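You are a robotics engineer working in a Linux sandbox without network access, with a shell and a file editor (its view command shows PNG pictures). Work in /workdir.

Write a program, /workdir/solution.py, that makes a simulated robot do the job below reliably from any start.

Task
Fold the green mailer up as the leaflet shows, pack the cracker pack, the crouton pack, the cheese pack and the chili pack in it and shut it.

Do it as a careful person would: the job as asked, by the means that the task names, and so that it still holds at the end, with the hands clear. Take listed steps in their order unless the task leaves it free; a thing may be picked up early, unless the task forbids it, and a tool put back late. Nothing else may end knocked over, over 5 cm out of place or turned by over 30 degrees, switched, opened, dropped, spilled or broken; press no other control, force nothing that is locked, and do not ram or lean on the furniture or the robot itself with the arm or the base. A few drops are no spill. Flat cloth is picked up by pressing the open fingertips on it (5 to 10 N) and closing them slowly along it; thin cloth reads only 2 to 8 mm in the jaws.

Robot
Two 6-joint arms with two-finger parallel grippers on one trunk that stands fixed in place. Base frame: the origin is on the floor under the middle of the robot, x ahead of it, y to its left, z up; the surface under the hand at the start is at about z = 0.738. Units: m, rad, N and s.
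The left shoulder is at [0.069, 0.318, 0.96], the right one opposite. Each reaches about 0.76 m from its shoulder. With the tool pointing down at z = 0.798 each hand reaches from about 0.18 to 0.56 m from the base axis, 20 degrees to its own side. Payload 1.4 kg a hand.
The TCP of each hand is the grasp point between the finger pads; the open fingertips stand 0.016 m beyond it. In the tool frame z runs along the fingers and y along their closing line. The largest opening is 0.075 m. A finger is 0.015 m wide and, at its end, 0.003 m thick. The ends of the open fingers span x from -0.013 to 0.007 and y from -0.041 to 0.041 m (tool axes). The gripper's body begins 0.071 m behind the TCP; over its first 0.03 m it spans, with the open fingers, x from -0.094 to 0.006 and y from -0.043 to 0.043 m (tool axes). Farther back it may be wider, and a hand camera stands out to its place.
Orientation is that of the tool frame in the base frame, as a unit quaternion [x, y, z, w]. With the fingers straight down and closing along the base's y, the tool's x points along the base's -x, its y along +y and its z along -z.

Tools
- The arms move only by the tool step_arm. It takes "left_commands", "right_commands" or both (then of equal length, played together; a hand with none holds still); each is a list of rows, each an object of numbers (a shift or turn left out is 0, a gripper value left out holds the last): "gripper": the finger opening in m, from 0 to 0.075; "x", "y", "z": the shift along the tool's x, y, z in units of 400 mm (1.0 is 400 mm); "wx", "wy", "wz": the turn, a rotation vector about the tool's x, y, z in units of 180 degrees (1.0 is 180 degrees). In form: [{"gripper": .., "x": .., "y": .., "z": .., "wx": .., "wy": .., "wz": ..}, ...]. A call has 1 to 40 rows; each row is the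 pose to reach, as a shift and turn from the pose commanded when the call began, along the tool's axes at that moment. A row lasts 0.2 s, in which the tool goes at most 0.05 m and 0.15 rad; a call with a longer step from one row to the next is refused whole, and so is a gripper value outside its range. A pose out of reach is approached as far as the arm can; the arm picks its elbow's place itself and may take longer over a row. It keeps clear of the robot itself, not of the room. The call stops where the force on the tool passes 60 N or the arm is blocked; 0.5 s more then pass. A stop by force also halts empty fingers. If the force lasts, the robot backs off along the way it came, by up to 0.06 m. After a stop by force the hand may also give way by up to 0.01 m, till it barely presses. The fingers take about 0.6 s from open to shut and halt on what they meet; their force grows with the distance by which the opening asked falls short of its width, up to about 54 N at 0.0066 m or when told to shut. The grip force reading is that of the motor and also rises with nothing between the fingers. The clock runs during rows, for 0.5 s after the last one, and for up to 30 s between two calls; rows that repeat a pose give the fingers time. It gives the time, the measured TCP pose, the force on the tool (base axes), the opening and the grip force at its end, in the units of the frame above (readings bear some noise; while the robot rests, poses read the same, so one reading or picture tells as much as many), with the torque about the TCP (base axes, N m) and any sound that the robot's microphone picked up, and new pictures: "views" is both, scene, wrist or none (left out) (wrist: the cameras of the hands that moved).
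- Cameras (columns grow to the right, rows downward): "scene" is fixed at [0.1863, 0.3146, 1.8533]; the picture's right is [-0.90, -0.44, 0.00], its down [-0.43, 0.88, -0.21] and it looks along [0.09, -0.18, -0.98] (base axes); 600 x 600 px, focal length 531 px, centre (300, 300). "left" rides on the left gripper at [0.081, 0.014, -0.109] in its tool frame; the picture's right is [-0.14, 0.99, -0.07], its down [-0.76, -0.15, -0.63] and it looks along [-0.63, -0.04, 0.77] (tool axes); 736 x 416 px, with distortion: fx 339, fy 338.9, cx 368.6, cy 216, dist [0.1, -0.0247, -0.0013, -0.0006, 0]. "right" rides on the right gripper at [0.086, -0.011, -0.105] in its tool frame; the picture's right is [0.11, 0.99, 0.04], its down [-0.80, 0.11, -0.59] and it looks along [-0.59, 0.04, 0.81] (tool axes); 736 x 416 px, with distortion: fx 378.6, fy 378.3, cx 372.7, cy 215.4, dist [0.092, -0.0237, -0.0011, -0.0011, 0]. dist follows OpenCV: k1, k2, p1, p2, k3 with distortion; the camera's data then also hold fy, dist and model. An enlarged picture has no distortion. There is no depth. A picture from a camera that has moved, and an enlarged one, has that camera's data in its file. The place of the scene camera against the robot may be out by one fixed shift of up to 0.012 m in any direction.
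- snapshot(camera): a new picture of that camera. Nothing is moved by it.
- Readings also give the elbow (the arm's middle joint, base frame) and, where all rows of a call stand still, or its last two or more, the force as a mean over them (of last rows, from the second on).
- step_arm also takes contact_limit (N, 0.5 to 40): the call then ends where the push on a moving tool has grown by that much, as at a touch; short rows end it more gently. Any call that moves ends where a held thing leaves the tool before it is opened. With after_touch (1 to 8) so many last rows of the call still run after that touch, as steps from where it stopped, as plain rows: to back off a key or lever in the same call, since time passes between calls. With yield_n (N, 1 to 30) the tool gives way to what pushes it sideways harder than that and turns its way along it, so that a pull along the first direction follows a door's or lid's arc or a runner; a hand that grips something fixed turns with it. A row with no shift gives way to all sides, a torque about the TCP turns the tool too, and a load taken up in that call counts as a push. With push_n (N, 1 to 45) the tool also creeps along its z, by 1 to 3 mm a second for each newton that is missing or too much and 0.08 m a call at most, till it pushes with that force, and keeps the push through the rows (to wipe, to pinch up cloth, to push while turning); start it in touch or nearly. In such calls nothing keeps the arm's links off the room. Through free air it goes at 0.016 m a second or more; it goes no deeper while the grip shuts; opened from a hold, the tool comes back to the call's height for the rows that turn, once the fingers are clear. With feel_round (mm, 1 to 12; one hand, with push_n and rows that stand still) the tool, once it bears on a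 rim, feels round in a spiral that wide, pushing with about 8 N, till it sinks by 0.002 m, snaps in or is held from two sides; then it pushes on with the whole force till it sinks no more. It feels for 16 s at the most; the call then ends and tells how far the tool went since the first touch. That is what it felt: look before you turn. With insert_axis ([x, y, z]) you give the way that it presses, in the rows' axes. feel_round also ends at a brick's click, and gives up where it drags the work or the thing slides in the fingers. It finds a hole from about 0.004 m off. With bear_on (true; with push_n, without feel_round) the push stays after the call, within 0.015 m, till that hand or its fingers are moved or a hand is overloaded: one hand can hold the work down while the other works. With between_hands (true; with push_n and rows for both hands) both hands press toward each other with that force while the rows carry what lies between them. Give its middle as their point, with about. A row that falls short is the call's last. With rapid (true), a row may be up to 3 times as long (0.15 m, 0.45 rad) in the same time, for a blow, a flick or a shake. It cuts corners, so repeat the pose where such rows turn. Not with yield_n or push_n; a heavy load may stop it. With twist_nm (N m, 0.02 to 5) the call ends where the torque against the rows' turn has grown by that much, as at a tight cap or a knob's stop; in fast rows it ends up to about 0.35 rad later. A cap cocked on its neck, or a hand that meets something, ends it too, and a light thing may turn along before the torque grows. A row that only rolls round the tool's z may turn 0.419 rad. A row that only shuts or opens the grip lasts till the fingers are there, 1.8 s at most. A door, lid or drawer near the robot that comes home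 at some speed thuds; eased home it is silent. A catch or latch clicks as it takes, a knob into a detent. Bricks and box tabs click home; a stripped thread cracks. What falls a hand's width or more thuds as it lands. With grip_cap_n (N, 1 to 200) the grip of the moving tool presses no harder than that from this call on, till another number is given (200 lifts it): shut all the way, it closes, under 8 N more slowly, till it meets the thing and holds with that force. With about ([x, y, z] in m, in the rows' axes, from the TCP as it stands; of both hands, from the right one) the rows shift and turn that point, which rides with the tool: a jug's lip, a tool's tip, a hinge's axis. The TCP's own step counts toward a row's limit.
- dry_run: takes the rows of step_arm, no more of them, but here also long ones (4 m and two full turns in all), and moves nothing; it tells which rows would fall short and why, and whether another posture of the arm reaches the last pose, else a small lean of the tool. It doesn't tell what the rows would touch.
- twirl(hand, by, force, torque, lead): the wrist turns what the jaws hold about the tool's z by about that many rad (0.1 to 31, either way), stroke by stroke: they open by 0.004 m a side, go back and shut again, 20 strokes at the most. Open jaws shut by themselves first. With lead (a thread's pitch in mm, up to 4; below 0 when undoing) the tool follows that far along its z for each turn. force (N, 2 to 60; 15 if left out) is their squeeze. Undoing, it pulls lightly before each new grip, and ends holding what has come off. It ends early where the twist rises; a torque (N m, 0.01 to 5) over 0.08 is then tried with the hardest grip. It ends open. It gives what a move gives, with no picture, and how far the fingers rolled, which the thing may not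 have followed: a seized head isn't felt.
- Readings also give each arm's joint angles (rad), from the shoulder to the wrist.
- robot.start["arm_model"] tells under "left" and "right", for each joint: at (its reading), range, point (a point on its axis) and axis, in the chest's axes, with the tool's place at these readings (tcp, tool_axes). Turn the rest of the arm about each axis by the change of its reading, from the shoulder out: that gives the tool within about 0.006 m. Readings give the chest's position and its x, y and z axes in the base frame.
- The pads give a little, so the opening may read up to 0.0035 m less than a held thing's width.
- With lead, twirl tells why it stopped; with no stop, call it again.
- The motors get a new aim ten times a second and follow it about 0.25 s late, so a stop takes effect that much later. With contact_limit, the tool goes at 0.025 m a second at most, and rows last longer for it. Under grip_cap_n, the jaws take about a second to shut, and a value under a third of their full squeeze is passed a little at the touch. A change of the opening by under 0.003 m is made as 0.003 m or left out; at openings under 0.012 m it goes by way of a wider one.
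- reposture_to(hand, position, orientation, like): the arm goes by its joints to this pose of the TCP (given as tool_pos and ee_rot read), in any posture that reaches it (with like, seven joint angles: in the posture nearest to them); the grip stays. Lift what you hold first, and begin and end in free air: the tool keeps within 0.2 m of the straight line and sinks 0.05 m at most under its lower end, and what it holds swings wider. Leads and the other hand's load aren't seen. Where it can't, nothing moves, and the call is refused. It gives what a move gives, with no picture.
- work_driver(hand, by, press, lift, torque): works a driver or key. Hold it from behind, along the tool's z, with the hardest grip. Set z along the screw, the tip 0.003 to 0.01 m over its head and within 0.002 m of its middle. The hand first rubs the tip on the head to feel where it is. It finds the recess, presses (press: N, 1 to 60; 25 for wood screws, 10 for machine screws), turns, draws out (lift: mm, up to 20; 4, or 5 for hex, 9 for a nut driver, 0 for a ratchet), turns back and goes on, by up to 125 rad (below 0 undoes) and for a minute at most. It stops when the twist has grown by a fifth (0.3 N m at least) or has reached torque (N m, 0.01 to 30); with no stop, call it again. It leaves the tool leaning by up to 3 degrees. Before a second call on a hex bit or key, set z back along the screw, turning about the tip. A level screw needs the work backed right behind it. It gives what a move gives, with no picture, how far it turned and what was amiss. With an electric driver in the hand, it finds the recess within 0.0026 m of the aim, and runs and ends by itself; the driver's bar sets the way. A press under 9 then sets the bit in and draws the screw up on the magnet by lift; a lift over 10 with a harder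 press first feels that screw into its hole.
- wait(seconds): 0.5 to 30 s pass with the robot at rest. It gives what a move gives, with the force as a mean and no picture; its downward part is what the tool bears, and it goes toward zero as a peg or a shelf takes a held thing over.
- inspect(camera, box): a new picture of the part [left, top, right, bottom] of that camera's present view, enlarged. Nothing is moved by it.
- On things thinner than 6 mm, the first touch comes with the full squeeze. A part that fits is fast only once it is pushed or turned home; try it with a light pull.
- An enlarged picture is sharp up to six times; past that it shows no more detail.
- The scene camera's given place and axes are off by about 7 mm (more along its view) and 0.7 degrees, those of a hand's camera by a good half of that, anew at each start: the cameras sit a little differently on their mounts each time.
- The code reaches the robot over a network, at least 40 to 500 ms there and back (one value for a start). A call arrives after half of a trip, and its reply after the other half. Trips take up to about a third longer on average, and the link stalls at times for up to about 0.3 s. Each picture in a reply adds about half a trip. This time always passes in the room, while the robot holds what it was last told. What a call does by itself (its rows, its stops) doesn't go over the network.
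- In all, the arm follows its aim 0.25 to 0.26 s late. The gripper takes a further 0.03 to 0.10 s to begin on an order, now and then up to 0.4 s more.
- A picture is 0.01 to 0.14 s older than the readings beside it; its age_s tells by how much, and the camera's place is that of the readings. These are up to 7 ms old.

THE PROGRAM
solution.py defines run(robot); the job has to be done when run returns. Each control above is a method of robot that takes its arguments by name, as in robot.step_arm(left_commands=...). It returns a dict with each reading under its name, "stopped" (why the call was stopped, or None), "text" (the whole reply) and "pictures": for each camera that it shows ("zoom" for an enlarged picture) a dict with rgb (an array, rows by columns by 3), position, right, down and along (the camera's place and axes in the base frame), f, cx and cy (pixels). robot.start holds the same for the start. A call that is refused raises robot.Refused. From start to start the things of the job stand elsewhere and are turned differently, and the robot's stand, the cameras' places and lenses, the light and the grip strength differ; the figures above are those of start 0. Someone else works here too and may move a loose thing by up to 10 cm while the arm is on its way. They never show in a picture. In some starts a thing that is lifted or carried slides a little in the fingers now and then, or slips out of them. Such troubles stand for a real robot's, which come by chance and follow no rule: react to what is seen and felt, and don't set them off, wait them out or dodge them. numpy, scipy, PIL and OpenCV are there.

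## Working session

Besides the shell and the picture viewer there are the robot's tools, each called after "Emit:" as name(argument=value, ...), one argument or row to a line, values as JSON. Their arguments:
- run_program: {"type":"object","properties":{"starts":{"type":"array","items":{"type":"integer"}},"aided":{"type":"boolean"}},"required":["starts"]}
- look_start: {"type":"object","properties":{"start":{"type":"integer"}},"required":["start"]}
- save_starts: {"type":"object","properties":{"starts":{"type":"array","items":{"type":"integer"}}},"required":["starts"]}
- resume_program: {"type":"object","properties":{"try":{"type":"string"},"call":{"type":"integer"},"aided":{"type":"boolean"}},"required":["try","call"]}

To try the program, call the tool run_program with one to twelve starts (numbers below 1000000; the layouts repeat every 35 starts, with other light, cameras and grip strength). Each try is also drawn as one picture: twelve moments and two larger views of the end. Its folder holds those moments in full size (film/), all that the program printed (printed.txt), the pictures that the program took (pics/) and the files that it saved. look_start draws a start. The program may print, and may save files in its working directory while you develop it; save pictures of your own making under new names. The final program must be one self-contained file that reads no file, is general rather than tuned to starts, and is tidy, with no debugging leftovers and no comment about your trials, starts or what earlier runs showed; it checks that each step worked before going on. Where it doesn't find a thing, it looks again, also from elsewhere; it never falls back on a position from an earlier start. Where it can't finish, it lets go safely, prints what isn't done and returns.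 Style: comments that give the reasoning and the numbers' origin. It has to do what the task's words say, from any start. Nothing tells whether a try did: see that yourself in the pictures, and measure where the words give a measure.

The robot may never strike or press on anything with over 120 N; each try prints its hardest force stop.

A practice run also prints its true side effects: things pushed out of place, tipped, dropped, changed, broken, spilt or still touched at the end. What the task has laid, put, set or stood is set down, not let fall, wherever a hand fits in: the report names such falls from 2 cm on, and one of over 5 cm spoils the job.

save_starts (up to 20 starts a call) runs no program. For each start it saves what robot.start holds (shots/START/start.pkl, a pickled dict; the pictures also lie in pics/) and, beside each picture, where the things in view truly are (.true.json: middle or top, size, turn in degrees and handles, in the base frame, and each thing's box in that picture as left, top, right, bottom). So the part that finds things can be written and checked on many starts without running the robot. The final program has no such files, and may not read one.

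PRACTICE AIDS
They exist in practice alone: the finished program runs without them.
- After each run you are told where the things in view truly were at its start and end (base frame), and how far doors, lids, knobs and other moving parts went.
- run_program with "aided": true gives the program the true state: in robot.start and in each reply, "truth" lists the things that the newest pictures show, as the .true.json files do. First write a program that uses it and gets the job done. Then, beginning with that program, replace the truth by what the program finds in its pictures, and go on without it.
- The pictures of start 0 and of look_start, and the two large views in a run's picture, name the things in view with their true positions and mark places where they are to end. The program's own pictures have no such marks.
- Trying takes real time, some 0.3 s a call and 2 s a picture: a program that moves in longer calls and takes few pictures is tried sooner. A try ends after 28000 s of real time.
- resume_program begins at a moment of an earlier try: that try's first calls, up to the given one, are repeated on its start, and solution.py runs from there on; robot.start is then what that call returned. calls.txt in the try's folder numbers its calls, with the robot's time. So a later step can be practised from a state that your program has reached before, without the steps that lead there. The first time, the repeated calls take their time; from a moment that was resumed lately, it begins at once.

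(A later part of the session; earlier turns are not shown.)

```bash
cd /workdir && cat src/c_setup.py
```

```text
# ---------------------------------------------------------------- getting ready

CAMERA = np.array([83.0, 0.0, -123.0])           # of a hand: tool axes, from the tip
SIGHT = 30.0       # the angle from the fingers' line at which it sees best between them
NOMINAL_TABLE = 738.0
PACK_GRIP = 4.0    # thin cartons of a few grams: ample to hold them, too little to crush them


def distance(one, other):
    return np.hypot(one["x"] - other["x"], one["y"] - other["y"])


def plan_pushes(blank, goal, table):
    """A few pushes on its edges that bring the flat blank to the goal: (point, way, poses).

    A fingertip slides on the board as easily as the board on the table, so it can't be dragged.
    Pushed slowly, its middle (60 mm toward the lid) goes along the force, and it turns by the
    force's lever over the square of its radius of gyration (150 mm). Places are complex here."""
    def pose_of(thing):
        return complex(*thing.at(0, 60, 0)[:2]), np.exp(1j * np.radians(thing["yaw"]))

    def miss(place, spin):
        return np.hypot(abs(place - end), 170 * np.angle(spin / end_spin))

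    edges = [(233.8, 180), (233.8 + 50j, 180), (205 + 59.5j, -90), (205 - 59.5j, 90),
             (159.5 + 95j, 180), (159.5 - 95j, 180), (30 - 126.4j, 90), (85 - 126.4j, 90),
             (146 + 205j, 180), (87.7 + 278j, 180), (45 + 309.6j, -90)]
    edges += [(-np.conj(point), 180 - normal) for point, normal in edges]
    points, ways = np.array([(point - 60j, np.exp(1j * np.radians(normal + slant)))
                             for point, normal in edges for slant in (-14, 0, 14)]).T[..., None]
    curl = (np.conj(points) * ways).imag / 150 ** 2 + 1e-9
    spins = np.exp(1j * curl * np.r_[0:40:8, 40:161:15] / abs(ways + 1j * curl * points))
    shifts = ways * (spins - 1) / (1j * curl)
    hull = cv2.convexHull(np.float32(CORNERS[:, :2]))[:, 0] @ (1, 1j) - 60j
    ahead = np.exp(-1j * np.radians(table.yaw))
    (end, end_spin), start = pose_of(goal), pose_of(blank)
    # It may come within 5 mm of the leaflet, or stay as near as it is.
    limit = max(table.leaflet - 5, ((start[0] + start[1] * hull) * ahead).real.max() + 1)
    beam, best = [(*start, [])], (miss(*start), [])
    for depth in range(1, 7):
        place, spin = np.array([state[:2] for state in beam]).T[..., None, None]
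        place, spin = place + spin * shifts, spin * spins
        finger = place + spin * (points - 12 * ways)
        depth_of = (finger * ahead).real
        allowed = ((finger.real > 205) & (depth_of < table.leaflet - 60)
                   & ((place * ahead).real > table.edge + 70)
                   & (((place[..., None] + spin[..., None] * hull) * ahead).real.max(-1) < limit))
        # All through a push, one arm reaches the finger's place, either on the table or off it.
        allowed = np.any([np.logical_and.accumulate(
            allowed & ground & (abs(abs(finger - shoulder) - 392) < 182), -1)
            for shoulder in (60 + 300j, 60 - 300j)
            for ground in (depth_of > table.edge + 15, depth_of < table.edge - 35)], 0)
        misses = np.where(allowed, miss(place, spin), np.inf)
        misses[..., 0] = np.inf
        order = np.argsort(misses, None)[:np.isfinite(misses).sum()]
        if not len(order):
            break
        kinds = (np.round(place / 20) + 1000 * np.round(np.angle(spin) / 0.1)).flat[order]
        kept = order[np.sort(np.unique(kinds, return_index=True)[1])[:150]]
        beam = [(place[b, k, n], spin[b, k, n], beam[b][2] + [(k, place[b, k, :n + 1], spin[b, k, :n + 1])])
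                for b, k, n in zip(*np.unravel_index(kept, misses.shape))]
        # One more push has to gain 7 mm, and a miss of 8 mm is as good as none.
        best = min(best, (max(miss(*beam[0][:2]), 8) + 7 * depth, beam[0][2]), key=lambda plan: plan[0])
    return [(np.array([points[k, 0].real, points[k, 0].imag + 60, 0]),
             np.array([ways[k, 0].real, ways[k, 0].imag, 0]),
             [blank.but(dict(x=p.real, y=p.imag, yaw=np.angle(s, deg=True)))
              for p, s in zip(places - 60j * turns, turns)]) for k, places, turns in best[1]]


class Bench:
    """The robot at its table: looking, calibrating, and moving the blank and the packs about."""

    def __init__(self, robot):
        self.rig = Rig(robot)
        self.arms = self.rig.arms
        self.mailer = Mailer(x=400, z=NOMINAL_TABLE, yaw=-90)    # only where to look at first
        self.table, self.batches, self.packs = None, [], []

    def outlook(self, side, target=None):
        """The hand's place out of the way, from which its camera looks at the target."""
        target = self.mailer.at(0, 0, 30) if target is None else target
        camera = np.array([190.0, -265.0 * side, self.mailer["z"] + 310])
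        ray = target - camera
        lean = np.clip(np.degrees(np.arctan2(np.hypot(*ray[:2]), -ray[2])) - SIGHT, 8, 60)
        axes = rz(np.clip(heading(ray), -80, 80)) @ ry(-lean) @ downward(180)
        return Aim(camera - axes @ CAMERA, axes, grip=75, swing=True, pace=40)

    def withdraw(self, target=None, sides=(LEFT, RIGHT)):
        self.rig.move({side: [self.outlook(side, target)] * 2 for side in sides})
        for side in sides:
            self.rig.anchor(side)

    def lookout(self, side, bearing):
        """A high place from which the hand's camera sweeps the table at a bearing outward."""
        axes = rz(-side * bearing) @ downward(180)
        return Aim(self.arms[side].shoulder - 215 * axes[:, 0] + 20 * UP, axes, grip=75, swing=True, pace=40)

    def locate_blank(self):
        """Finds the flat blank anew, with whichever camera shows it."""
        for side, bearing in ((0, 0), (LEFT, -35), (RIGHT, -35), (LEFT, 15), (RIGHT, 15)):
            if side:
                self.rig.move({side: [self.lookout(side, bearing)], -side: [self.lookout(-side, 15)]})
            view = self.rig.view(side) if side else self.rig.overview()
            blank = find_blank(view, self.mailer["z"])
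            if blank:
                self.mailer = blank.fitted([view], STANCE)
                return
        raise Trouble("the flat mailer is nowhere to be seen")

    def sighting_places(self, side, count):
        """Places from which the hand's camera sees the blank, in postures far apart."""
        arm, dice, aims = self.arms[side], np.random.default_rng(len(self.batches)), []
        bearing = heading(self.mailer.at(0, 0, 0) - arm.shoulder)
        for lean, tilt, roll, x, y, reach in dice.uniform((-10, -45, -95, -50, 0, 250),
                                                          (40, 45, 95, 50, 90, 420), (600, 6)):
            axes = rz(bearing) @ ry(-lean) @ rx(tilt) @ downward(180 + roll)
            ray = axes @ (-sin(SIGHT), 0, cos(SIGHT))
            camera = self.mailer.at(x, y, 0) - reach * ray
            aim = Aim(camera - axes @ CAMERA, axes, grip=75, swing=True, pace=40)
            wrist = aim.tip - axes @ WRIST_TO_TIP
            # Well over the table, and clear of the leaflet, the robot's chest and the other arm.
            if (ray[2] < -0.62 and aim.tip[2] > self.mailer["z"] + 90 and arm.margin(aim) > 0.1
                    and all(200 < p[0] < 580 and side * p[1] < 190 for p in (aim.tip, camera, wrist))):
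                aims.append(aim)
        postures = np.array([arm.command(aim) for aim in aims]) * (2, 2, 1.5, 1.5, 1.5, 0.7)
        chosen = [0]
        while len(chosen) < count:
            chosen.append(np.linalg.norm(postures[:, None] - postures[chosen], axis=-1).min(1).argmax())
        return [aims[i] for i in sorted(chosen, key=lambda i: postures[i, 5])]

    def calibrate(self, count):
        """Learns both arms' errors from pictures of the flat blank, which it also locates."""
        for _ in range(3):
            views = []
            for side in (LEFT, RIGHT):
                self.rig.go(-side, self.lookout(-side, 45))
                for aim in self.sighting_places(side, count):
                    self.rig.go(side, aim, aim)
                    views.append(self.rig.view(side))
            self.rig.go(RIGHT, self.lookout(RIGHT, 15))
            # The fits are made twice: the second starts so near that it can't go astray.
            for _ in range(2):
                sightings = [(view, sight_blank(view, self.mailer)) for view in views]
                batch = [(view, *seen) for view, seen in sightings if seen]
                if batch:
                    self.mailer = calibrate(list(self.arms.values()), self.batches + [batch])
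            batch = [(view, place, axes) for view, place, axes in batch
                     if np.linalg.norm(self.mailer.local(view.position + view.axes @ place)) < 4]
            # They disagree if someone has moved the blank meanwhile.
            if len(batch) >= 0.8 * len(views):
                self.batches.append(batch)
                return views
            self.locate_blank()
        raise Trouble("the hands' cameras don't agree on where the mailer lies")

    def survey(self):
        """Calibrates the arms and maps the table."""
        self.rig.move({side: [self.lookout(side, 15)] for side in self.arms})
        for side in self.arms:
            self.rig.anchor(side)
        self.locate_blank()
        self.table = Table(self.calibrate(8) + self.sweep(), self.mailer)
        self.packs = self.table.packs

    def sweep(self):
        """Views of the whole table."""
        views = []
        for bearings in ((55, -45), (15, -10), (-25, 25)):
            self.rig.move({side: [self.lookout(side, bearing)] * 2
                           for side, bearing in zip((LEFT, RIGHT), bearings)})
            views += [self.rig.view(side) for side in self.arms]
        return views + [self.rig.overview()]

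    def views(self, target=None, span=330):
        """Takes the hands out of the way; from there, their cameras' views of the target."""
        self.withdraw(target)
        return [self.rig.view(side) for side in self.arms]

    # ------------------------------------------------------------ laying the blank out

    def workplace(self):
        """Where the blank is best folded: between the arms, its lid away from them."""
        table, options = self.table, []
        for x in range(300, 500, 5):
            for y in range(-60, 61, 10):
                for yaw in range(-125, -54, 5):
                    blank = self.mailer.but(dict(x=x, y=y, yaw=yaw))
                    ahead = blank.at(0, 0, 0) @ table.ahead + CORNERS @ (table.ahead @ blank.axes)
                    # The floor lies on the table, and so does the fingertip before each edge
                    # that it lifts. The front edge may instead stand clear out over the table's.
                    lacks = [12 - (table.leaflet - ahead.max()), (225 - blank.at(0, -126, 0)[0]) / 2]
                    lacks += [15 - (blank.at(side * a, b, 0) @ table.ahead - table.edge)
                              for side in (LEFT, RIGHT) for a, b in ((100, -64), (255, -10))]
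                    front = blank.at(0, -126, 0) @ table.ahead - table.edge
                    lacks.append(min(30 - front, front + 20))
                    options.append((20 * np.maximum(lacks, 0).sum() + abs(x - 380) + 1.5 * abs(y)
                                    + 4 * abs(yaw + 90), len(options), blank))
        return min(options)[2]

    def nudge_blank(self, point, way, poses):
        """Pushes the blank's edge at this point with a fingertip, so that it takes the poses."""
        def path(side, bearing, lean):
            aims = []
            for pose, back in [(poses[0], 16)] + [(pose, 3) for pose in poses]:
                tip = pose.at(*(point - back * way))
                tip -= 12 * UP * (tip @ self.table.ahead < self.table.edge - 15)   # an overhang droops
                out = heading(tip - self.arms[side].shoulder)
                axes = rz(out) @ ry(-lean) @ rz(-out) @ pose.axes @ downward(heading(way) + bearing)
                aims.append(Aim(tip, axes, pose.axes @ way * 1.2 * bool(aims) - 2 * UP, pace=9))
            return min(self.arms[side].margin(*aims), 0.2) - lean / 300, side, aims

        # Any side of the fingers may lead but their sloping one, which would ride up.
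        _, side, aims = max((path(side, bearing, lean) for side in self.arms for lean in (0, 10, 20)
                             for bearing in (90, -90, 45, -45, 0)), key=lambda option: option[0])
        self.rig.go(-side, self.lookout(-side, 15))
        self.come_down(side, aims[0], *aims)
        self.lift_off(side, 70 * UP)

    def come_down(self, side, *aims, height=90):
        """Brings the hand over the first aim, where the fingers take their opening, and on."""
        self.rig.go(side, aims[0].shifted(height * UP, force=0 * UP, swing=True, pace=40))
        self.rig.go(side, *[aims[0].shifted(10 * UP, force=0 * UP, pace=25)] * 2)
        self.rig.settle(side)
        return self.rig.go(side, *aims)

    def lift_off(self, side, by):
        """Takes the force off where the hand stands, so that it flicks nothing, and leaves."""
        arm = self.arms[side]
        eased = Aim(*arm.place(), grip=arm.aim.grip, pace=10)
        self.rig.go(side, eased, eased.shifted(by * 0.2), eased.shifted(by, pace=30))

    def find_again(self):
        """Updates the flat blank's pose."""
        views = self.views(self.mailer.at(0, 40, 0))
        guesses = [self.mailer] + [find_blank(view, self.mailer["z"]) for view in views]
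        self.mailer = min((guess.fitted(views, STANCE) for guess in guesses if guess),
                          key=lambda blank: blank.mismatch(views))

    def lay_out(self):
        """Clears the workplace of packs and slides the blank there."""
        goal = self.workplace()
        for _ in range(25):
            pushes = plan_pushes(self.mailer, goal, self.table)
            if self.clear_way([pose for push in pushes for pose in push[2]] + [goal],
                              pushes[0][2] if pushes else [self.mailer]):
                self.find_again()
            elif pushes:
                self.nudge_blank(*pushes[0])
                self.find_again()
            else:
                break
        self.calibrate(6)

    # ------------------------------------------------------------ handling the packs

    def grasps(self, pack, side, leans):
        """The aims that take the pack by its sides or ends, the fingertips 5 mm off the table."""
        aims = [pack.aim((0, 0, 5), rz(end + 90 * pack["endwise"]) @ ry(lean) @ downward(0), grip=75)
                for lean in leans for end in (0, 180)]
        return [aim for aim in aims if self.arms[side].margin(aim, aim.shifted(90 * UP)) > 0.1
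                and (aim.tip + aim.axes @ CAMERA)[0] > 190]     # the chest reaches to x = 160

    def nearer_arm(self, pack):
        return LEFT if pack["y"] > 0 else RIGHT

    def reach_for(self, side, tip, **more):
        """An aim at this point with the fingers as steep as the arm's reach lets them be."""
        arm = self.arms[side]
        for lean in range(10, 66, 5):
            aim = Aim(tip, rz(heading(tip - arm.shoulder)) @ ry(-lean) @ downward(180 + side * 80), **more)
            if arm.margin(aim) > 0.05:
                break
        return aim

    def sight_pack(self, pack, side):
        """Updates the pack from the hand's present view; False if that doesn't show it."""
        others = [other for other in self.packs if other is not pack]
        found = [seen for seen in packs_in(self.rig.view(side), pack["z"]) if distance(seen, pack) < 160
                 and all(distance(seen, other) > 35 for other in others)]
        if found:
            pack.update(min(found, key=lambda seen: distance(seen, pack)))
        return bool(found)

    def draw_near(self, pack, side):
        """Slides a pack that can't be gripped where it lies toward the middle of the arm's reach."""
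        way = (self.arms[side].shoulder + (380, 0, 0) - pack.at(0, 0, 0)) * (1, 1, 0)
        way /= np.linalg.norm(way)
        # The leaning fingers are laid over its far edge, which they hook.
        rim = min(np.array([pack["length"], pack["width"]]) / 2 / np.abs(way @ pack.axes + 1e-6)[:2])
        hook = pack.at(0, 0, PACK_HEIGHT - 5) - (rim + 14) * way
        self.rig.go(side, self.reach_for(side, hook + 25 * UP, pace=20),
                    self.reach_for(side, hook, force=-1.5 * UP, pace=6),
                    self.reach_for(side, hook + 90 * way, force=way - 1.5 * UP, pace=8))
        self.lift_off(side, 70 * UP)

    def holds(self, pack, side):
        """Pads and carton give, so the jaws read up to 7 mm less than the pack's width."""
        return -12 < self.arms[side].width - pack.span < 5

    def pick(self, pack, side, leans=(20, 10, 30)):
        """Takes the pack up; returns the hand's aim in the pack's own frame."""
        arm = self.arms[side]
        for _ in range(10):
            grasps = self.grasps(pack, side, leans)
            over = grasps[0] if grasps else self.reach_for(side, pack.at(0, 0, PACK_HEIGHT), grip=75)
            over = over.shifted(over.axes @ (22, 0, -85))
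            self.rig.go(side, replace(over, swing=True), over)
            before = copy(pack)
            if not self.sight_pack(pack, side):
                self.withdraw(pack.at(0, 0, 0), [side])
                if not self.sight_pack(pack, side):
                    raise Trouble("a pack is no longer to be seen")
            if distance(pack, before) > 15 or abs(wrap(pack["yaw"] - before["yaw"], 180)) > 15:
                continue
            grasps = self.grasps(pack, side, leans)
            if not grasps:
                self.draw_near(pack, side)
                continue
            grasp = max(grasps, key=lambda aim: np.trace(aim.axes.T @ over.axes))
            self.rig.go(side, grasp.shifted(30 * UP, swing=True), replace(grasp, pace=10), grasp)
            shut = replace(grasp, grip=0, pace=15)
            self.rig.go(side, shut, grip_cap_n=PACK_GRIP)
            if self.holds(pack, side):
                self.rig.go(side, shut.shifted(30 * UP))
                if self.holds(pack, side):
                    return Aim(pack.local(grasp.tip), pack.axes.T @ grasp.axes)
            self.set_down(side, shut, 75)
        raise Trouble("a pack won't be picked up")

    def set_down(self, side, aim, opening):
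        """Lowers the held pack to this aim till it bears lightly, and lets go."""
        arm = self.arms[side]
        self.rig.go(side, aim.shifted(12 * UP, pace=20), replace(aim, force=-2 * UP, pace=5))
        self.rig.go(side, replace(arm.aim, grip=opening))
        self.rig.go(side, aim.shifted(25 * UP, grip=opening, pace=10))

    def clear_way(self, route, next_poses):
        """Sets the packs that lie near the blank's next poses aside, off all its route.

        Tells whether there were any."""
        def clearance(poses):
            swept = np.any([panel_at(pose.local(grid)) >= 0 for pose in poses], 0)
            return CELL * cv2.distanceTransform(np.uint8(~swept), cv2.DIST_L2, 5)

        grid = self.table.grid
        clear, soon, room = clearance(route), clearance(next_poses), self.table.room(grid)
        near = [pack for pack in self.packs if pack["moves"] < 3
                and soon.flat[np.linalg.norm(grid - pack.at(0, 0, 0), axis=-1).argmin()] < 75]
        for pack in sorted(near, key=lambda pack: pack["x"]):
            side = self.nearer_arm(pack)
            arm = self.arms[side]
            self.rig.go(-side, self.lookout(-side, 15))
            hold = self.pick(pack, side)
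            reach = np.linalg.norm((grid - arm.shoulder)[..., :2], axis=-1)
            lacks = [110 - clear, 2 * (60 - room), 2 * (reach - 520), 2 * (290 - reach), 2 * (280 - grid[..., 0])]
            lacks += [2 * (105 - np.linalg.norm(grid - other.at(0, 0, 0), axis=-1))
                      for other in self.packs if other is not pack]
            cost = 20 * np.maximum(lacks, 0).sum(0) + np.linalg.norm(
                grid[..., :2] - (420, -330 * side), axis=-1)
            spot = grid.reshape(-1, 3)[cost.argmin()]
            yaw = heading(arm.shoulder - spot) - heading(hold.axes[:, 0])
            pack.update(x=spot[0], y=spot[1], yaw=yaw, moves=pack["moves"] + 1)
            aim = pack.aim(hold.tip, hold.axes)
            self.rig.go(side, aim.shifted(40 * UP, swing=True, pace=25))
            self.set_down(side, aim, 75)
            self.rig.go(side, aim.shifted(90 * UP, grip=75))
        return bool(near)
```

```bash
cd /workdir && cat src/d_fold.py src/e_pack.py; cat dev/lg.sh dev/mont.py dev/dry2.py; ls runs | tail -12
```

```text
# ---------------------------------------------------------------- folding

# Postures of the hand that holds: its lean, how far that is toward the lid, and its roll.
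LOW, LEANING, STEEP, HIGH = (55, 15, 32), (40, 0, 0), (20, 0, 90), (22, 0, 0)
BOARD_GRIP = 50
WORK_X = 395


class Crease:
    """The circle about a crease, in the mailer's frame: out along the flat panel, then up."""

    def __init__(self, centre, out, length, up=UP):
        self.centre, self.out, self.up = np.array(centre, float), np.array(out, float), up
        self.length = length

    def along(self, angle):
        return cos(angle) * self.out + sin(angle) * self.up

    def at(self, angle, radius, behind=0.0):
        return self.centre + radius * self.along(angle) - behind * self.along(angle + 90)

    def angle_of(self, point):
        way = point - self.centre
        return (heading((way @ self.out, way @ self.up)) + 90) % 360 - 90

    def push(self, angle, radius, rest=0.0):
        """The force that folds it this far from where it rests. A new crease is a spring for 13
        degrees, a folded one for more; past that it yields at 1.2 N mm per mm of its length."""
        share = np.clip((angle - rest) / (13 + 0.8 * rest), 0, 1)
        return 1.2 * self.length / radius * share * self.along(angle + 90)


class Folder(Bench):
    """Folds the tray. Card springs back by nearly half, so what has to stand by itself is
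    folded well past its place; and the light blank is held down for every fold."""

    def look(self, sides=(LEFT, RIGHT), target=None, also=(), **ranges):
        """Measures where the mailer stands and the named creases, each within its range."""
        self.withdraw(target, sides)
        return self.measure([self.rig.view(side) for side in sides], also, **ranges)

    def measure(self, views, also=(), **ranges):
        ranges = {name.replace("_", " "): span for name, span in ranges.items()}
        mailer = self.mailer.fitted(views, STANCE + also, (8, 4))
        for blurs in ((8, 4), (4, 2)):
            for name, (low, high) in ranges.items():
                mailer = mailer.scanned(views, [{name: a} for a in np.arange(low, high + 1, 3.0)], blurs[1])
            mailer = mailer.fitted(views, STANCE + tuple(ranges) + also, blurs)
        self.mailer = mailer
        return views

    def hold_down(self, side, x, y, posture=LEANING, press=20):
        """Presses the board down at this point, the hand leaning out of the other's way."""
        lean, toward, roll = side * np.array(posture)
        axes = rz(toward) @ ry(lean) @ downward(roll - toward - 90)
        aim = self.mailer.aim((x, y, BOARD), axes, pace=10)
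        self.come_down(side, *[replace(aim, force=-f * UP) for f in (0, 3, press)], height=110)

    def let_go(self, side, by=110 * UP):
        arm = self.arms[side]
        if arm.width > 1:
            eased = Aim(*arm.place())
            self.rig.go(side, eased, replace(eased, grip=25))
        self.lift_off(side, by)
        self.withdraw(sides=[side])

    def braced(self, side, *aims, **options):
        """Leads a hand through its aims while the other, which holds the mailer, pushes back:
        the mailer slides under less than a third of the force that presses it down."""
        hold = self.arms[-side].aim
        backing = [replace(hold, force=hold.force * UP - aim.force * (0.7, 0.7, 0)) for aim in aims]
        return self.rig.move({side: aims, -side: backing}, **options)

    def prise(self, side, crease, radius, rest, axes, goal=50):
        """Lifts a panel that lies (nearly) flat, so that it keeps a gap to get under.

        No finger fits under it. The jaws open, and the outer finger's pad, which grips twice as
        well as its back, pushes on the edge toward the crease and takes it up by friction."""
        def aim(angle, push, down=0.0, back=0):
            force = bool(push) * crease.push(angle, radius, rest) - push * crease.along(angle) - down * UP
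            return self.mailer.aim(crease.at(angle, radius + back) - pad - depth * UP, axes, force,
                                   grip=74, pace=6)

        axes = turn(np.radians(5) * np.cross(UP, crease.out)) @ axes    # the other finger just clears
        pad = 37 * axes[:, 1] * np.sign(axes[:, 1] @ crease.out)
        depth = crease.at(rest, radius)[2]
        push = 2.5 + 3 * crease.length / radius
        self.come_down(side, *[aim(rest, 0, 2.5, 7)] * 3, height=45)
        self.braced(side, aim(rest, push, 2.5), aim(rest, push, 1), aim(rest, push, 1),
                    *[aim(a, push) for a in np.arange(rest + 4, goal, 4)], aim(goal, push), aim(goal, 0))
        self.lift_off(side, self.mailer.axes @ (15 * crease.out + (20 * side, 0, 30)))

    def fold_over(self, side, crease, radius, rest, axes, goal, seconds):
        """Pushes a panel that stands off the table over to the goal and keeps it there."""
        def under(a, back=0):
            """The fingertip hangs past the panel's edge, which rests on the finger's side."""
            tip = crease.at(a, radius) + (4 + back) * crease.out + depth * axes[:, 2]
            force = crease.push(a, radius, rest) - 4 * np.clip((45 - a) / 30, 0, 1) * crease.along(a)
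            return self.mailer.aim(tip, axes, force * (not back), pace=10)

        def over(a, gain=1.0):
            return self.mailer.aim(crease.at(a, lever, 1.5 + 2.5 * sin(a)), axes,
                                   gain * crease.push(a, lever, rest), pace=8)

        lever = radius - 16
        depth = min(crease.at(rest, radius)[2], 16)
        before = under(rest, 9 + 0.2 * rest)
        self.come_down(side, before, before, *map(under, np.arange(rest, 85, 10)),
                       *[over(a, 0.8) for a in np.linspace(95, goal, 6)], height=45)
        # The arm is a soft spring, so the force is trimmed till the fingertip is where it belongs.
        gain = 0.8
        for _ in range(2 + seconds // 2):
            reached = crease.angle_of(self.mailer.local(self.arms[side].place()[0]))
            lag = np.radians(crease.angle_of(self.mailer.local(over(goal).tip)) - reached) * lever
            gain = np.clip(gain + 0.3 * lag / np.linalg.norm(crease.push(goal, lever)), 0, 3)
            self.rig.go(side, *[over(goal, gain)] * 5)
        self.rig.go(side, *[over(a, gain * share) for a, share in ((goal - 20, 0.6), (100, 0.2))],
                    under(70, 12), under(70, 20).shifted(35 * UP, pace=30))

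    def stand_up(self, name, side, fold, wanted, goals, also=()):
        """Folds a panel of the held blank, by fold(rest, goal), till it stands at the wanted
        angle by itself."""
        goal = goals[0]
        self.look([side], also=also)
        for _ in range(10):
            rest = self.mailer[name]
            if rest >= wanted:
                break
            if rest > 60:
                goal = min(goal + 1.6 * (wanted + 3 - rest), goals[1])
            fold(rest, goal)
            self.look([side], also=also, **{name: (0, 110)})
        self.let_go(-side)
        if self.mailer[name] < wanted - 10:
            raise Trouble(f"the {name} won't stay folded")

    def raise_flat(self, side, crease, radius, axes, seconds, rest, goal):
        if rest > 11:
            self.fold_over(side, crease, radius, rest, ry(15 * side) @ axes, goal, seconds)
        else:
            self.prise(side, crease, radius, max(rest, 0), axes)

    def front_wall(self):
        # Past 135 degrees its ears would meet the flat side walls; there it is kept, and creeps.
        fold = partial(self.raise_flat, LEFT, Crease((-25, -64, 1.5), (0, -1, 0), 200), 62.4, downward(180), 24)
        self.hold_down(RIGHT, 18, 30, LOW, 32)
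        self.stand_up("front wall", LEFT, fold, 77, (135, 137))

    def back_ear(self, side):
        fold = partial(self.raise_flat, side, Crease((100 * side, 90, 1.5), (side, 0, 0), 59), 59.5, downward(-90), 0)
        self.hold_down(-side, *((0, 90) if side == LEFT else (-55, 90, STEEP)))     # clear of the left ear, once that stands
        self.stand_up(SIDE_NAME[side] + " back ear", side, fold, 80, (155, 172))

    def front_ear(self, side):
        """Sweeps the ear round against the standing wall, which the other hand grips: pushed
        outward even lightly, the wall would lose some of its fold."""
        def wall(x):
            return Crease((x, -64, 1.5), (0, -1, 0), 200)

        def axes(hand, stands, lean=43):
            # Leaning outward by 43 degrees sets the fingers' sloping edge upright.
            return rx(90 - stands) @ ry(lean * hand) @ downward(90 * hand - 90)

        def grip(stands, press=0, **more):
            return self.mailer.aim(wall(-25 * side).at(stands, 35), axes(-side, stands, 32), -press * UP, pace=10, **more)

        def sweep(rest, goal):
            stands = self.mailer["front wall"]
            crease = Crease(wall(100 * side).at(stands, 20), (side, 0, 0), 59, wall(0).along(stands + 90))

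            def aim(angle, share=1.0):
                return self.mailer.aim(crease.at(angle, 42, 5), axes(side, stands),
                                       share * crease.push(angle, 42, rest), pace=9)

            self.come_down(side, aim(rest - 30), *map(aim, np.linspace(rest - 20, goal, 14)), height=75)
            self.rig.go(side, *[aim(goal)] * 10)
            self.rig.go(side, *[aim(a, (a - 80) / 100) for a in np.linspace(goal, 60, 6)],
                        aim(50).shifted(75 * UP, force=0 * UP, pace=30))

        stands = self.mailer["front wall"]
        self.come_down(-side, grip(stands, grip=36), height=65)
        self.rig.go(-side, grip(stands), grip(stands), grip(88), grip(88, 10), grip_cap_n=BOARD_GRIP)
        self.mailer["front wall"] = 88
        self.stand_up(SIDE_NAME[side] + " front ear", side, sweep, 80, (152, 180), ("front wall",))
        self.look(also=("front wall",))

    def back_wall(self):
        """Both hands turn the back wall up by its ears, and the right one stays to hold it.

        With its ears in, this wall can't be folded past upright, so it stands only while held."""
        def aim(side, angle, lean, press=4, **more):
            # The grip's middle is 56 mm from the crease, 52 degrees ahead of the wall.
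            crease = Crease((100 * side, 64, 1.5), (0, 1, 0), 200)
            axes = rx(lean) @ downward(-90)
            return self.mailer.aim(crease.at(angle + 52, 56) + axes @ (4, 0, 12), axes, -press * UP, pace=7, **more)

        self.look(back_wall=(0, 60))
        angle = self.mailer["back wall"]
        for stroke in range(5):
            # A stroke turns the hands from as steep as they reach to a lean of 38 degrees,
            # midway between the front ears and the lid.
            lean = next((a for a in np.arange(max(angle - 56, -15), 25, 3) if all(
                arm.margin(aim(side, angle, a), aim(side, angle, a).shifted(45 * UP)) > 0.1 for side, arm in self.arms.items())), 25)
            for side, arm in self.arms.items():
                ready = aim(side, angle, lean, 0, grip=30)
                if stroke:
                    self.rig.go(side, replace(arm.aim, force=0 * UP), replace(arm.aim, force=0 * UP, grip=30), ready, ready)
                else:
                    self.come_down(side, ready, height=45)
                self.rig.go(side, replace(ready, grip=0), aim(side, angle, lean), grip_cap_n=BOARD_GRIP)
            turns = np.linspace(0, 38 - lean, 6)
            if angle > 40:
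                self.mailer.update(x=WORK_X, y=0, yaw=-90)
            self.rig.move({side: [aim(side, min(angle + a, 91), lean + a) for a in turns] for side in self.arms})
            angle += turns[-1]
            if angle > 93:
                break
        self.pin_ears()
        self.let_go(LEFT)
        self.look([LEFT], back_wall=(40, 95), front_wall=(60, 95))

    def ease_back(self, side, crease, start):
        """Turns a hand about the crease till it is 4.5 degrees short of where it was at the
        joint readings start. Friction swallows small moves, so it goes by the readings."""
        def angle(q):
            tip, axes = arm.place(q)
            return crease.angle_of(self.mailer.local(tip + axes @ arm.aim.at))

        arm, pivot = self.arms[side], self.mailer.at(*crease.centre)
        for _ in range(12):
            lack = angle(start) - 4.5 - angle(arm.read)
            if abs(lack) < 0.8:
                break
            spin = turn(np.radians(np.clip(lack, -2, 2)) * self.mailer.axes @ np.cross(crease.out, UP))
            self.rig.go(side, *[replace(arm.aim, tip=pivot + spin @ (arm.aim.tip - pivot),
                                        axes=arm.aim.axes if arm.aim.grip else spin @ arm.aim.axes)] * 2)

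    def pin_ears(self):
        """The right hand holds both walls upright, for a side wall can't close over ears that
        stand askew: its rail bears the front ear down, and its fingertips grip the back one."""
        def aim(angle, press):
            # The rail's edge lies on the ear 18 mm from the wall: 63 mm from the wall's crease
            # and 17 degrees ahead of it.
            axes = rx(53) @ downward(-90)
            return self.mailer.aim(front.at(angle + 17, 63) - axes @ RAIL, axes, -press * front.along(min(angle, 90) + 10), grip=30, pace=5, at=RAIL)

        front, back = Crease((99, -64, 1.5), (0, -1, 0), 200), Crease((-100, 64, 1.5), (0, 1, 0), 200)
        arm, stands, upright = self.arms[RIGHT], self.mailer["front wall"], self.arms[LEFT].read
        loose = replace(arm.aim, force=0 * UP)
        self.rig.go(RIGHT, loose, replace(loose, grip=30), aim(stands, 0).shifted(8 * UP),
                    aim(stands, 7), aim(stands, 7), aim(98, 7), aim(98, 7))
        self.ease_back(RIGHT, front, arm.read)
        self.ease_back(LEFT, back, upright)
        self.rig.go(RIGHT, replace(arm.aim, grip=0), grip_cap_n=BOARD_GRIP)

    def lift_side(self, side):
        """Breaks the crease of a flat outer wall, so that the wall stays half raised."""
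        outer, top, inner = (f"{SIDE_NAME[side]} {part}" for part in ("outer wall", "wall top", "inner wall"))
        crease = Crease((103.2 * side, 0, 1.5), (side, 0, 0), 130)

        def aim(angle, radius, share=1):
            return self.mailer.aim(crease.at(angle, radius, 3), ry(50 * side) @ downward(-90), share * crease.push(angle, radius), pace=9)

        self.hold_down(-side, 0, 0, HIGH, 24)
        self.look([side])
        self.prise(side, Crease((135 * side, 0, 1.5), (side, 0, 0), 64), 99, 0, downward(-90), 75)
        self.look([side], **{outer: (0, 40)})
        # The fingers go in under the raised edge like a spatula, off the table, where they would stick.
        self.come_down(side, aim(5, 145, 0), aim(7, 115, 0), aim(20, 75, 0.5), height=65)
        self.rig.go(side, *[aim(a, 52) for a in np.linspace(40, 92, 6)])
        self.rig.wait(3)
        self.rig.go(side, aim(40, 55, 0), aim(15, 135, 0))
        self.lift_off(side, 90 * UP)
        self.mailer[top] = 25
        self.look([side], **{outer: (0, 70)})
        self.let_go(-side)

    def roll_side(self, side):
        """Raises the outer wall, rolls the inner one over the ears and squeezes its tabs home.

        The open hand comes in tilted, so that its upper finger folds the inner wall over. Then it
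        turns upright about the lower finger, which backs the outer wall, and slides down."""
        def aim(out, up, tilt, grip, inward, down, **more):
            axes = ry(tilt * side) @ rx(47) @ downward(-90)      # leaning clear of the lid
            tip = np.array([side * (103.2 + out), 25, up]) + side * grip / 2 * axes[:, 1]
            return self.mailer.aim(tip, axes, (-side * inward, 0, -down), grip=grip, pace=7, **more)

        def bear(opening, press):
            return aim(opening / 2 - 3.4 if opening < 10 else 2, 12, 0, opening, 0, press, at=RAIL)

        path = [aim(*row) for row in (
            (165, 15, 50, 60, 0, 0), (110, 20, 50, 60, 0.5, 0), (45, 50, 50, 60, 2, 0), (2, 48, 50, 60, 2.5, 1.5), (2, 48, 35, 50, 2.5, 2.5),
            (2, 46, 20, 45, 2, 3.5), (2, 35, 10, 42, 1.5, 3.5), (2, 20, 0, 42, 1.5, 2))]
        clicks = self.rig.clicks
        self.come_down(side, path[0], height=80)
        self.braced(side, *path)
        for press in (22, 27, 32):
            self.braced(side, *[bear(42, press)] * 3, *[bear(opening, 15) for opening in (36, 30, 24, 18, 0, 0, 0, 0)], grip_cap_n=BOARD_GRIP)
            self.braced(side, *[bear(0, press + 3)] * 4, *[bear(20, press + 3)] * 3, grip_cap_n=4)
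            if self.rig.clicks > clicks:
                self.rig.go(side, bear(0, 10), bear(0, 10), grip_cap_n=BOARD_GRIP)
                return
        self.braced(side, *path[::-1])
        raise Trouble(f"the {SIDE_NAME[side]} wall's tabs won't click home")

    def side_walls(self):
        for side in (LEFT, RIGHT):
            self.roll_side(side)
            self.mailer.update({f"{SIDE_NAME[side]} {part}": 90 for part in (
                "outer wall", "wall top", "inner wall", "front ear", "back ear")})
            self.let_go(-side)
            self.look([-side], also=("front wall", "back wall", "lid") + ("right outer wall", "right wall top") * (side == LEFT))
        self.let_go(RIGHT)



# ---------------------------------------------------------------- packing

class Packer(Folder):
    """Lays the packs flat in the tray, their lengths along it: the larger two at the back and
    the smaller two before them. That leaves room at the walls for the lid's wings and flap."""

    def berth(self, pack, side, column):
        """The aim that sets the held pack down. The hand leans toward the robot, or its wrist
        would meet the standing lid: in the back row by tilting the pack on its front edge."""
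        if pack["endwise"]:
            return self.mailer.aim((37 * column, -25, BOARD + 5), rx(20) @ downward(-90))
        edge = np.array([43 * column, 57 - pack["width"], BOARD])
        return self.mailer.aim(edge + rx(20) @ (0, pack["width"] / 2, 5),
                               rx(20) @ ry(20 * side) @ downward(90 * side - 90))

    def stow(self, pack, column):
        side = self.nearer_arm(pack)
        arm = self.arms[side]
        self.pick(pack, side, [20])

        def hover(x, **more):
            return replace(self.berth(pack, side, column), tip=self.mailer.at(x, -25 * pack["endwise"], 95), **more)

        self.rig.go(side, arm.aim.shifted(25 * UP), hover(210 * side, swing=True, pace=25), *[hover(40 * column, pace=20)] * 2)
        self.measure([self.rig.view(hand) for hand in self.arms])
        berth = self.berth(pack, side, column)
        self.rig.go(side, *[berth.shifted(self.mailer.axes @ (0, -6, 28), pace=15)] * 2)
        self.rig.settle(side)
        self.set_down(side, berth, arm.width + 12)
        self.rig.go(side, hover(40 * column, grip=arm.aim.grip), hover(190 * side, grip=arm.aim.grip))

    def pack_up(self):
        for pack in self.packs:
            self.withdraw(pack.at(0, 0, 0), [self.nearer_arm(pack)])
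            self.sight_pack(pack, self.nearer_arm(pack))
        self.packs.sort(key=lambda pack: -pack["length"] * pack["width"])
        for endwise, row in enumerate((self.packs[:2], self.packs[2:])):
            for column, pack in zip((LEFT, RIGHT), sorted(row, key=lambda pack: -pack["y"])):
                pack["endwise"] = endwise
                self.look()
                self.stow(pack, column)
        self.look()


#!/bin/bash
# lg.sh [run] : log with runs of the same code line thinned to first and last; T=1 hides the tray's creases
r=$(ls -d runs/${1:-}* | tail -1)
awk '{k=$2; if(k==p && !ENVIRON["A"] && $1 ~ /^#/){l=$0} else {if(l!="")print l; l=""; print} p=k} END{if(l!="")print l}' $r/log.txt | (if [ -n "$T" ]; then sed -E 's/ (bw|fw|[lr](be|fe|iw|ow|wt))=[-0-9?\/]*//g'; else cat; fi) | cut -c1-${W:-150}
import sys,glob,cv2,numpy as np
# usage: mont.py run pattern cols size [slice]
run=sorted(glob.glob('runs/*'))[-1] if sys.argv[1]=='-' else glob.glob('runs/'+sys.argv[1]+'*')[0]
f=sorted(glob.glob(run+'/'+sys.argv[2]));cols=int(sys.argv[3]);s=int(sys.argv[4])
if len(sys.argv)>5: f=eval('f['+sys.argv[5]+']') if ':' in sys.argv[5] else [f[int(i)] for i in sys.argv[5].split(',')]
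ims=[]
for x in f:
    im=cv2.imread(x);im=cv2.resize(im,(s,int(s*im.shape[0]/im.shape[1])),interpolation=cv2.INTER_AREA)
    cv2.putText(im,x.split('/')[-1][:-4],(3,14),0,.5,(0,0,0),3);cv2.putText(im,x.split('/')[-1][:-4],(3,14),0,.5,(0,255,255),1);ims.append(im)
H=max(i.shape[0] for i in ims);ims=[np.pad(i,((0,H-i.shape[0]),(0,0),(0,0))) for i in ims]
while len(ims)%cols: ims.append(0*ims[0])
cv2.imwrite('tmp/z.png',np.vstack([np.hstack(ims[i:i+cols]) for i in range(0,len(ims),cols)]));print(run,len(f))
"""dry-run the built solution.py (experiment + checkpoint)"""
import glob,sys,os
src=open('solution.py').read().replace("open('log.txt','w')","sys.stdout");lib=open('dev/drylib.py').read();os.chdir('tmp')
exec(src);exec(lib)
DRY=True
Rig=DryRig
job=begin(Fake(),Job if 'Job' in globals() else Folder);job.fakew=0
def look(self,sides=(LEFT,RIGHT),target=None,also=(),**r):
    for n in r:
        n=n.replace('_',' ')
        if SEQ.get(n): self.mailer[n]=SEQ[n].pop(0)
    self.withdraw(target,sides);return []
SEQ=globals().get('SEQ',{})
Folder.look=look;Folder.measure=lambda *a,**k:[];DryRig.view=lambda *a:None;Bench.sight_pack=Bench.holds=lambda *a:True
truth=zoom=check=trace=hand=lambda *a,**k:None
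main(job)
048_start8
049_start8
050_start8
051_start8
052_start8
053_start8
054_start8
055_start8
056_start8
057_start8
058_start8
059_start8
```

```bash
cd /workdir && T=1 W=190 bash dev/lg.sh 059 && python3 dev/mont.py 059 'pics/*zoom.png' 4 330 && cat dev/drylib.py
```

```text
 #531 both:1 l tip[-89 33 150] off[1 2 3] w2 F[-0.2 -0.7 -0.4] d(-2 -1 -0) llw=95 rlw=94 tf=29
 #533 both:1 l tip[-89 -18 92] off[2 4 9] w3 F[0.1 -0.8 -6.1] d(-1 5 0) llw=93 l=45 rlw=92
 #534 leave_wing:3 r tip[90 -22 87] off[0 -1 0] w12 F[-0.3 1.8 -0.7] d(-1 5 0) llw=93 l=46 rlw=88
 #535 leave_wing:4 r tip[199 -40 160] off[-2 1 3] w12 F[0.5 -2.4 1. ] d(-1 5 0) llw=93 l=46 rlw=88
LOOK 0.5s #538 t=1019 est(469.9 2.8 -90.7) d(-4.9 -1.8 -3.1 0.7) tilt0 l=46/49 tf=1/2 llw=93/90 rlw=88/90 
 #542 main:4 r tip[31 -50 133] off[1 2 -2] w75 F[0.4 -0.6 -1.8] d(2 -5 1) llw=93 l=47 rlw=88 tf=-1
 #543 leave_wing:3 l tip[-87 -30 90] off[-1 0 1] w12 F[0.2 0.1 0.1] d(3 -4 1) llw=88 l=46 rlw=88
 #544 leave_wing:4 l tip[-195 -50 160] off[1 0 1] w12 F[0. 0.3 0.2] d(3 -4 -0) llw=88 l=46 rlw=88 tf=12
 #546 press_lid:2 r tip[30 -63 108] off[0 7 3] w75 F[0.2 -1.1 -2.7] d(4 -3 -0) llw=88 l=63 rlw=88 tf=-4
 #548 press_lid:3 r tip[30 -40 148] off[0 -4 0] w74 F[0.6 -0.1 1.8] d(3 -9 -1) llw=88 l=42 rlw=88 tf=8
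LOOK 0.7s #553 t=1049 est(464.4 -2.8 -92.6) d(-3.4 2.8 -3.1 0.6) tilt0 l=?/45 tf=8/9 llw=88/90 rlw=88/90 
 #554 hold_rim:2 r tip[146 0 117] off[-1 0 -3] w30 F[0.9 -0.4 1.1] d(-3 -4 1) llw=88 l=42 rlw=88 tf=8
 #557 hold_rim:3 r tip[107 -2 56] off[5 -2 -10] w9 F[0.1 0.1 -23.6] d(-3 -4 1) llw=87 l=42 rlw=88 tf=8
CK h #558 t=1060 est(464.4 -2.8 -92.6) d(-3.4 2.8 -3.1 0.6) tilt0 l=42/45 tf=8/9 llw=87/90 rlw=88/90 
 #562 tuck_in:10 l tip[9 -19 191] off[-1 0 2] w66 F[0.5 0.4 -1. ] d(-3 -4 1) llw=87 l=41 rlw=87 tf=8
 #564 tuck_in:11 l tip[11 18 127] off[1 31 21] w66 F[0.1 0.9 -1.8] d(-4 -3 1) llw=88 l=57 rlw=88 tf=18
 #566 tuck_in:12 l tip[10 -1 87] off[0 16 -5] w66 F[-1.2 -1.3 -2.8] d(-4 -3 1) llw=89 l=80 rlw=89 tf=18
 #568 tuck_in:13 l tip[9 -4 81] off[-1 15 4] w66 F[-0.2 0.3 -4.3] d(-4 -3 1) l=88 rlw=89 tf=16
LOOK 0.5s #572 t=1080 est(466.1 -4.4 -92.8) d(-4.1 5.4 -3.1 0.8) tilt0 l=59/64 tf=16/11 llw=88/90 rlw=88/90 
 #578 main:9 l tip[-29 -64 115] off[1 2 3] w75 F[0.5 0.2 -1.8] d(-5 -4 1) llw=88 l=66 rlw=88 tf=24
 #579 press_lid:2 l tip[-31 -73 67] off[-1 5 1] w75 F[0.3 -0.8 -9. ] d(-5 -4 1) llw=89 l=88 rlw=89 tf=8
 #581 press_lid:3 l tip[-26 -57 117] off[4 6 -2] w75 F[-0.7 -0.8 1. ] d(-5 -4 1) llw=88 l=69 rlw=88 tf=12
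 #584 let_go:4 r tip[105 -1 61] off[-1 2 5] w25 F[-0.3 -0. -1.2] d(-5 -4 1) llw=88 l=67 rlw=88 tf=12
LOOK 0.7s #589 t=1110 est(463.4 0.2 -92.7) d(-1.4 0.8 -3.1 0.7) tilt0 l=67/71 tf=12/97 llw=88/90 rlw=88/90 
real 253 cpu 4
runs/059_start8 9
from scipy.spatial import cKDTree
np.set_printoptions(precision=0,suppress=True,linewidth=200)
def cyl(a,b,r,n=10):
    d=(b-a)/np.linalg.norm(b-a);u=np.cross(d,[.3,.5,.8]);u/=np.linalg.norm(u);v=np.cross(d,u)
    return np.array([p+r*(u*np.cos(t)+v*np.sin(t)) for p in np.linspace(a,b,int(np.linalg.norm(b-a)/12)+2) for t in np.arange(n)*2*np.pi/n])
def body(arm,q,g):
    tip,R,_=arm.chain(q);P={}
    f=[]
    for z in np.arange(0,88,4.):
        x0=np.interp(z,[0,54,68,88],[-5,-55,-93,-93]);t=np.interp(z,[0,27,70],[2.5,6,23])
        f+=[(x,s*(g/2+y),-z) for x in np.linspace(x0,6,int((6-x0)/6)+2) for y in(0,t) for s in(-1,1)]
    f=np.array(f);P['tip']=tip+f[f[:,2]>-25]@R.T;P['finger']=tip+f[f[:,2]<=-25]@R.T
    P['rail']=tip+np.array([(x,y,z) for x in np.linspace(-97,6,12) for y in np.linspace(-43,43,10) for z in(-87,-104)])@R.T
    w=tip-R@WRIST_TO_TIP;c=tip+R@CAMERA
    P['cam']=np.r_[cyl(c-R[:,0]*15,c+R[:,0]*15,20),cyl(c-R[:,0]*100,c,6,4)]
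    A=turn([0,0,q[0]]);W=A@turn([0,sum(q[1:4]),0]);j=w-W[:,2]*WRIST_LINK;a=q[1]+q[2];e=j-245*(A[:,0]*np.sin(a)+UP*np.cos(a))
    P['wrist']=np.r_[cyl(w+R[:,2]*80,w-R[:,2]*30,29),cyl(w,w-W[:,0]*80,32),cyl(w,j,33),cyl(j-W[:,1]*38,j+W[:,1]*38,32)];P['arm']=cyl(j,e,40)
    return P
def cloud(m):
    G=np.argwhere(PANEL_MAP[::2,::2]>=0)[:,::-1]*2.-350;G=np.c_[G,0*G[:,0]];L=panel_at(G);F=list(m.frames().values())
    return np.array([F[l][0]@p+F[l][1] for p,l in zip(G,L)]),L
def say(*a,last=[0]):
    if a!=last[0]: print(*a)
    last[0]=a
class Fake:
    Refused=KeyError
    start={h+k:v for h,y in(('left',.3),('right',-.3)) for k,v in(('_tool_pos',[.3,y,.96]),('_ee_rot',[0,1,0,0]),('_width',.075))}
class DryRig(Rig):
    quiet=False;worst=9
    def anchor(s,side): pass
    def wait(s,t): pass
    def move(s,paths,**o):
        C,L=cloud(job.mailer);T=cKDTree(C);near={};mg=9;aa=(999,)
        for i in range(max(map(len,paths.values()))):
            pairs=[(s.arms[k],p[min(i,len(p)-1)]) for k,p in paths.items()];n=min(max(a.rows_to(x) for a,x in pairs),5)
            for a,x in pairs:
                if a.margin(x)<mg: mg=a.margin(x);q=a.command(x);mj=(a.name[0],i,int(np.minimum(q-JOINT_LOW,JOINT_HIGH-q).argmin()))
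            for k in range(1,n+1 if not s.quiet else 0):
                for a,x in pairs:
                    p,R=a.between(x,k/n);a.qc=a.solve(p+R@TCP_TO_TIP,R);keep=a.aim;cc=p+R@(TCP_TO_TIP+CAMERA)
                    if cc[0]<205 and 760<cc[2]<890: near[a.name[0]+' BODY']=min(near.get(a.name[0]+' BODY',(99,)),(round(cc[0]-190),i))
                    a.aim=replace(keep,force=0*UP);p,R=a.between(replace(x,force=0*UP),k/n);a.aim=keep;a.qa=a.solve(p+R@TCP_TO_TIP,R)
                    for part,P in body(a,a.solve(p+R@TCP_TO_TIP,R),x.grip).items():
                        if part=='tip' and not x.swing: continue
                        d,j=T.query(P,distance_upper_bound=15);c=[(d.min(),list(PANELS)[L[j[d.argmin()]]])] if d.min()<15 else []
                        c+=[((P[:,2]-job.mailer['z']).min(),'table'),(np.max([P[:,0]-160,P[:,2]-890,840-P[:,2]],0).min(),'chest')]
                        for dd,w in c:
                            if dd<12: key=a.name[0]+' '+part+'~'+w;near[key]=min(near.get(key,(99,)),(round(dd),i))
                for w,off in(('qc',15),('qa',0)):
                    B=[np.concatenate([P for n_,P in body(a,getattr(a,w,a.read),a.aim.grip).items() if w=='qa' or n_ in('wrist','arm')]) for a in s.arms.values()]
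                    aa=min(aa,(round(min(200,cKDTree(B[0]).query(B[1],distance_upper_bound=70)[0].min()))-off,i,w))
            for a,x in pairs: a.aim=replace(x,swing=False);a.read=a.command(replace(x,force=0*UP));a.width=max(x.grip,job.fakew)
        s.worst=min(s.worst,mg);f=sys._getframe(1);f=f.f_back if f.f_code.co_name in('go','braced') else f
        if mg<.08 or near or aa[0]<30: say('  ',f.f_code.co_name,('MARGIN %.2f %s'%(mg,mj))*int(mg<.08),('ARMS %d@%d %s'%aa)*int(aa[0]<30) if not s.quiet else '','; '.join('%s %d@%d'%(k,*v) for k,v in near.items()))
        return True
```

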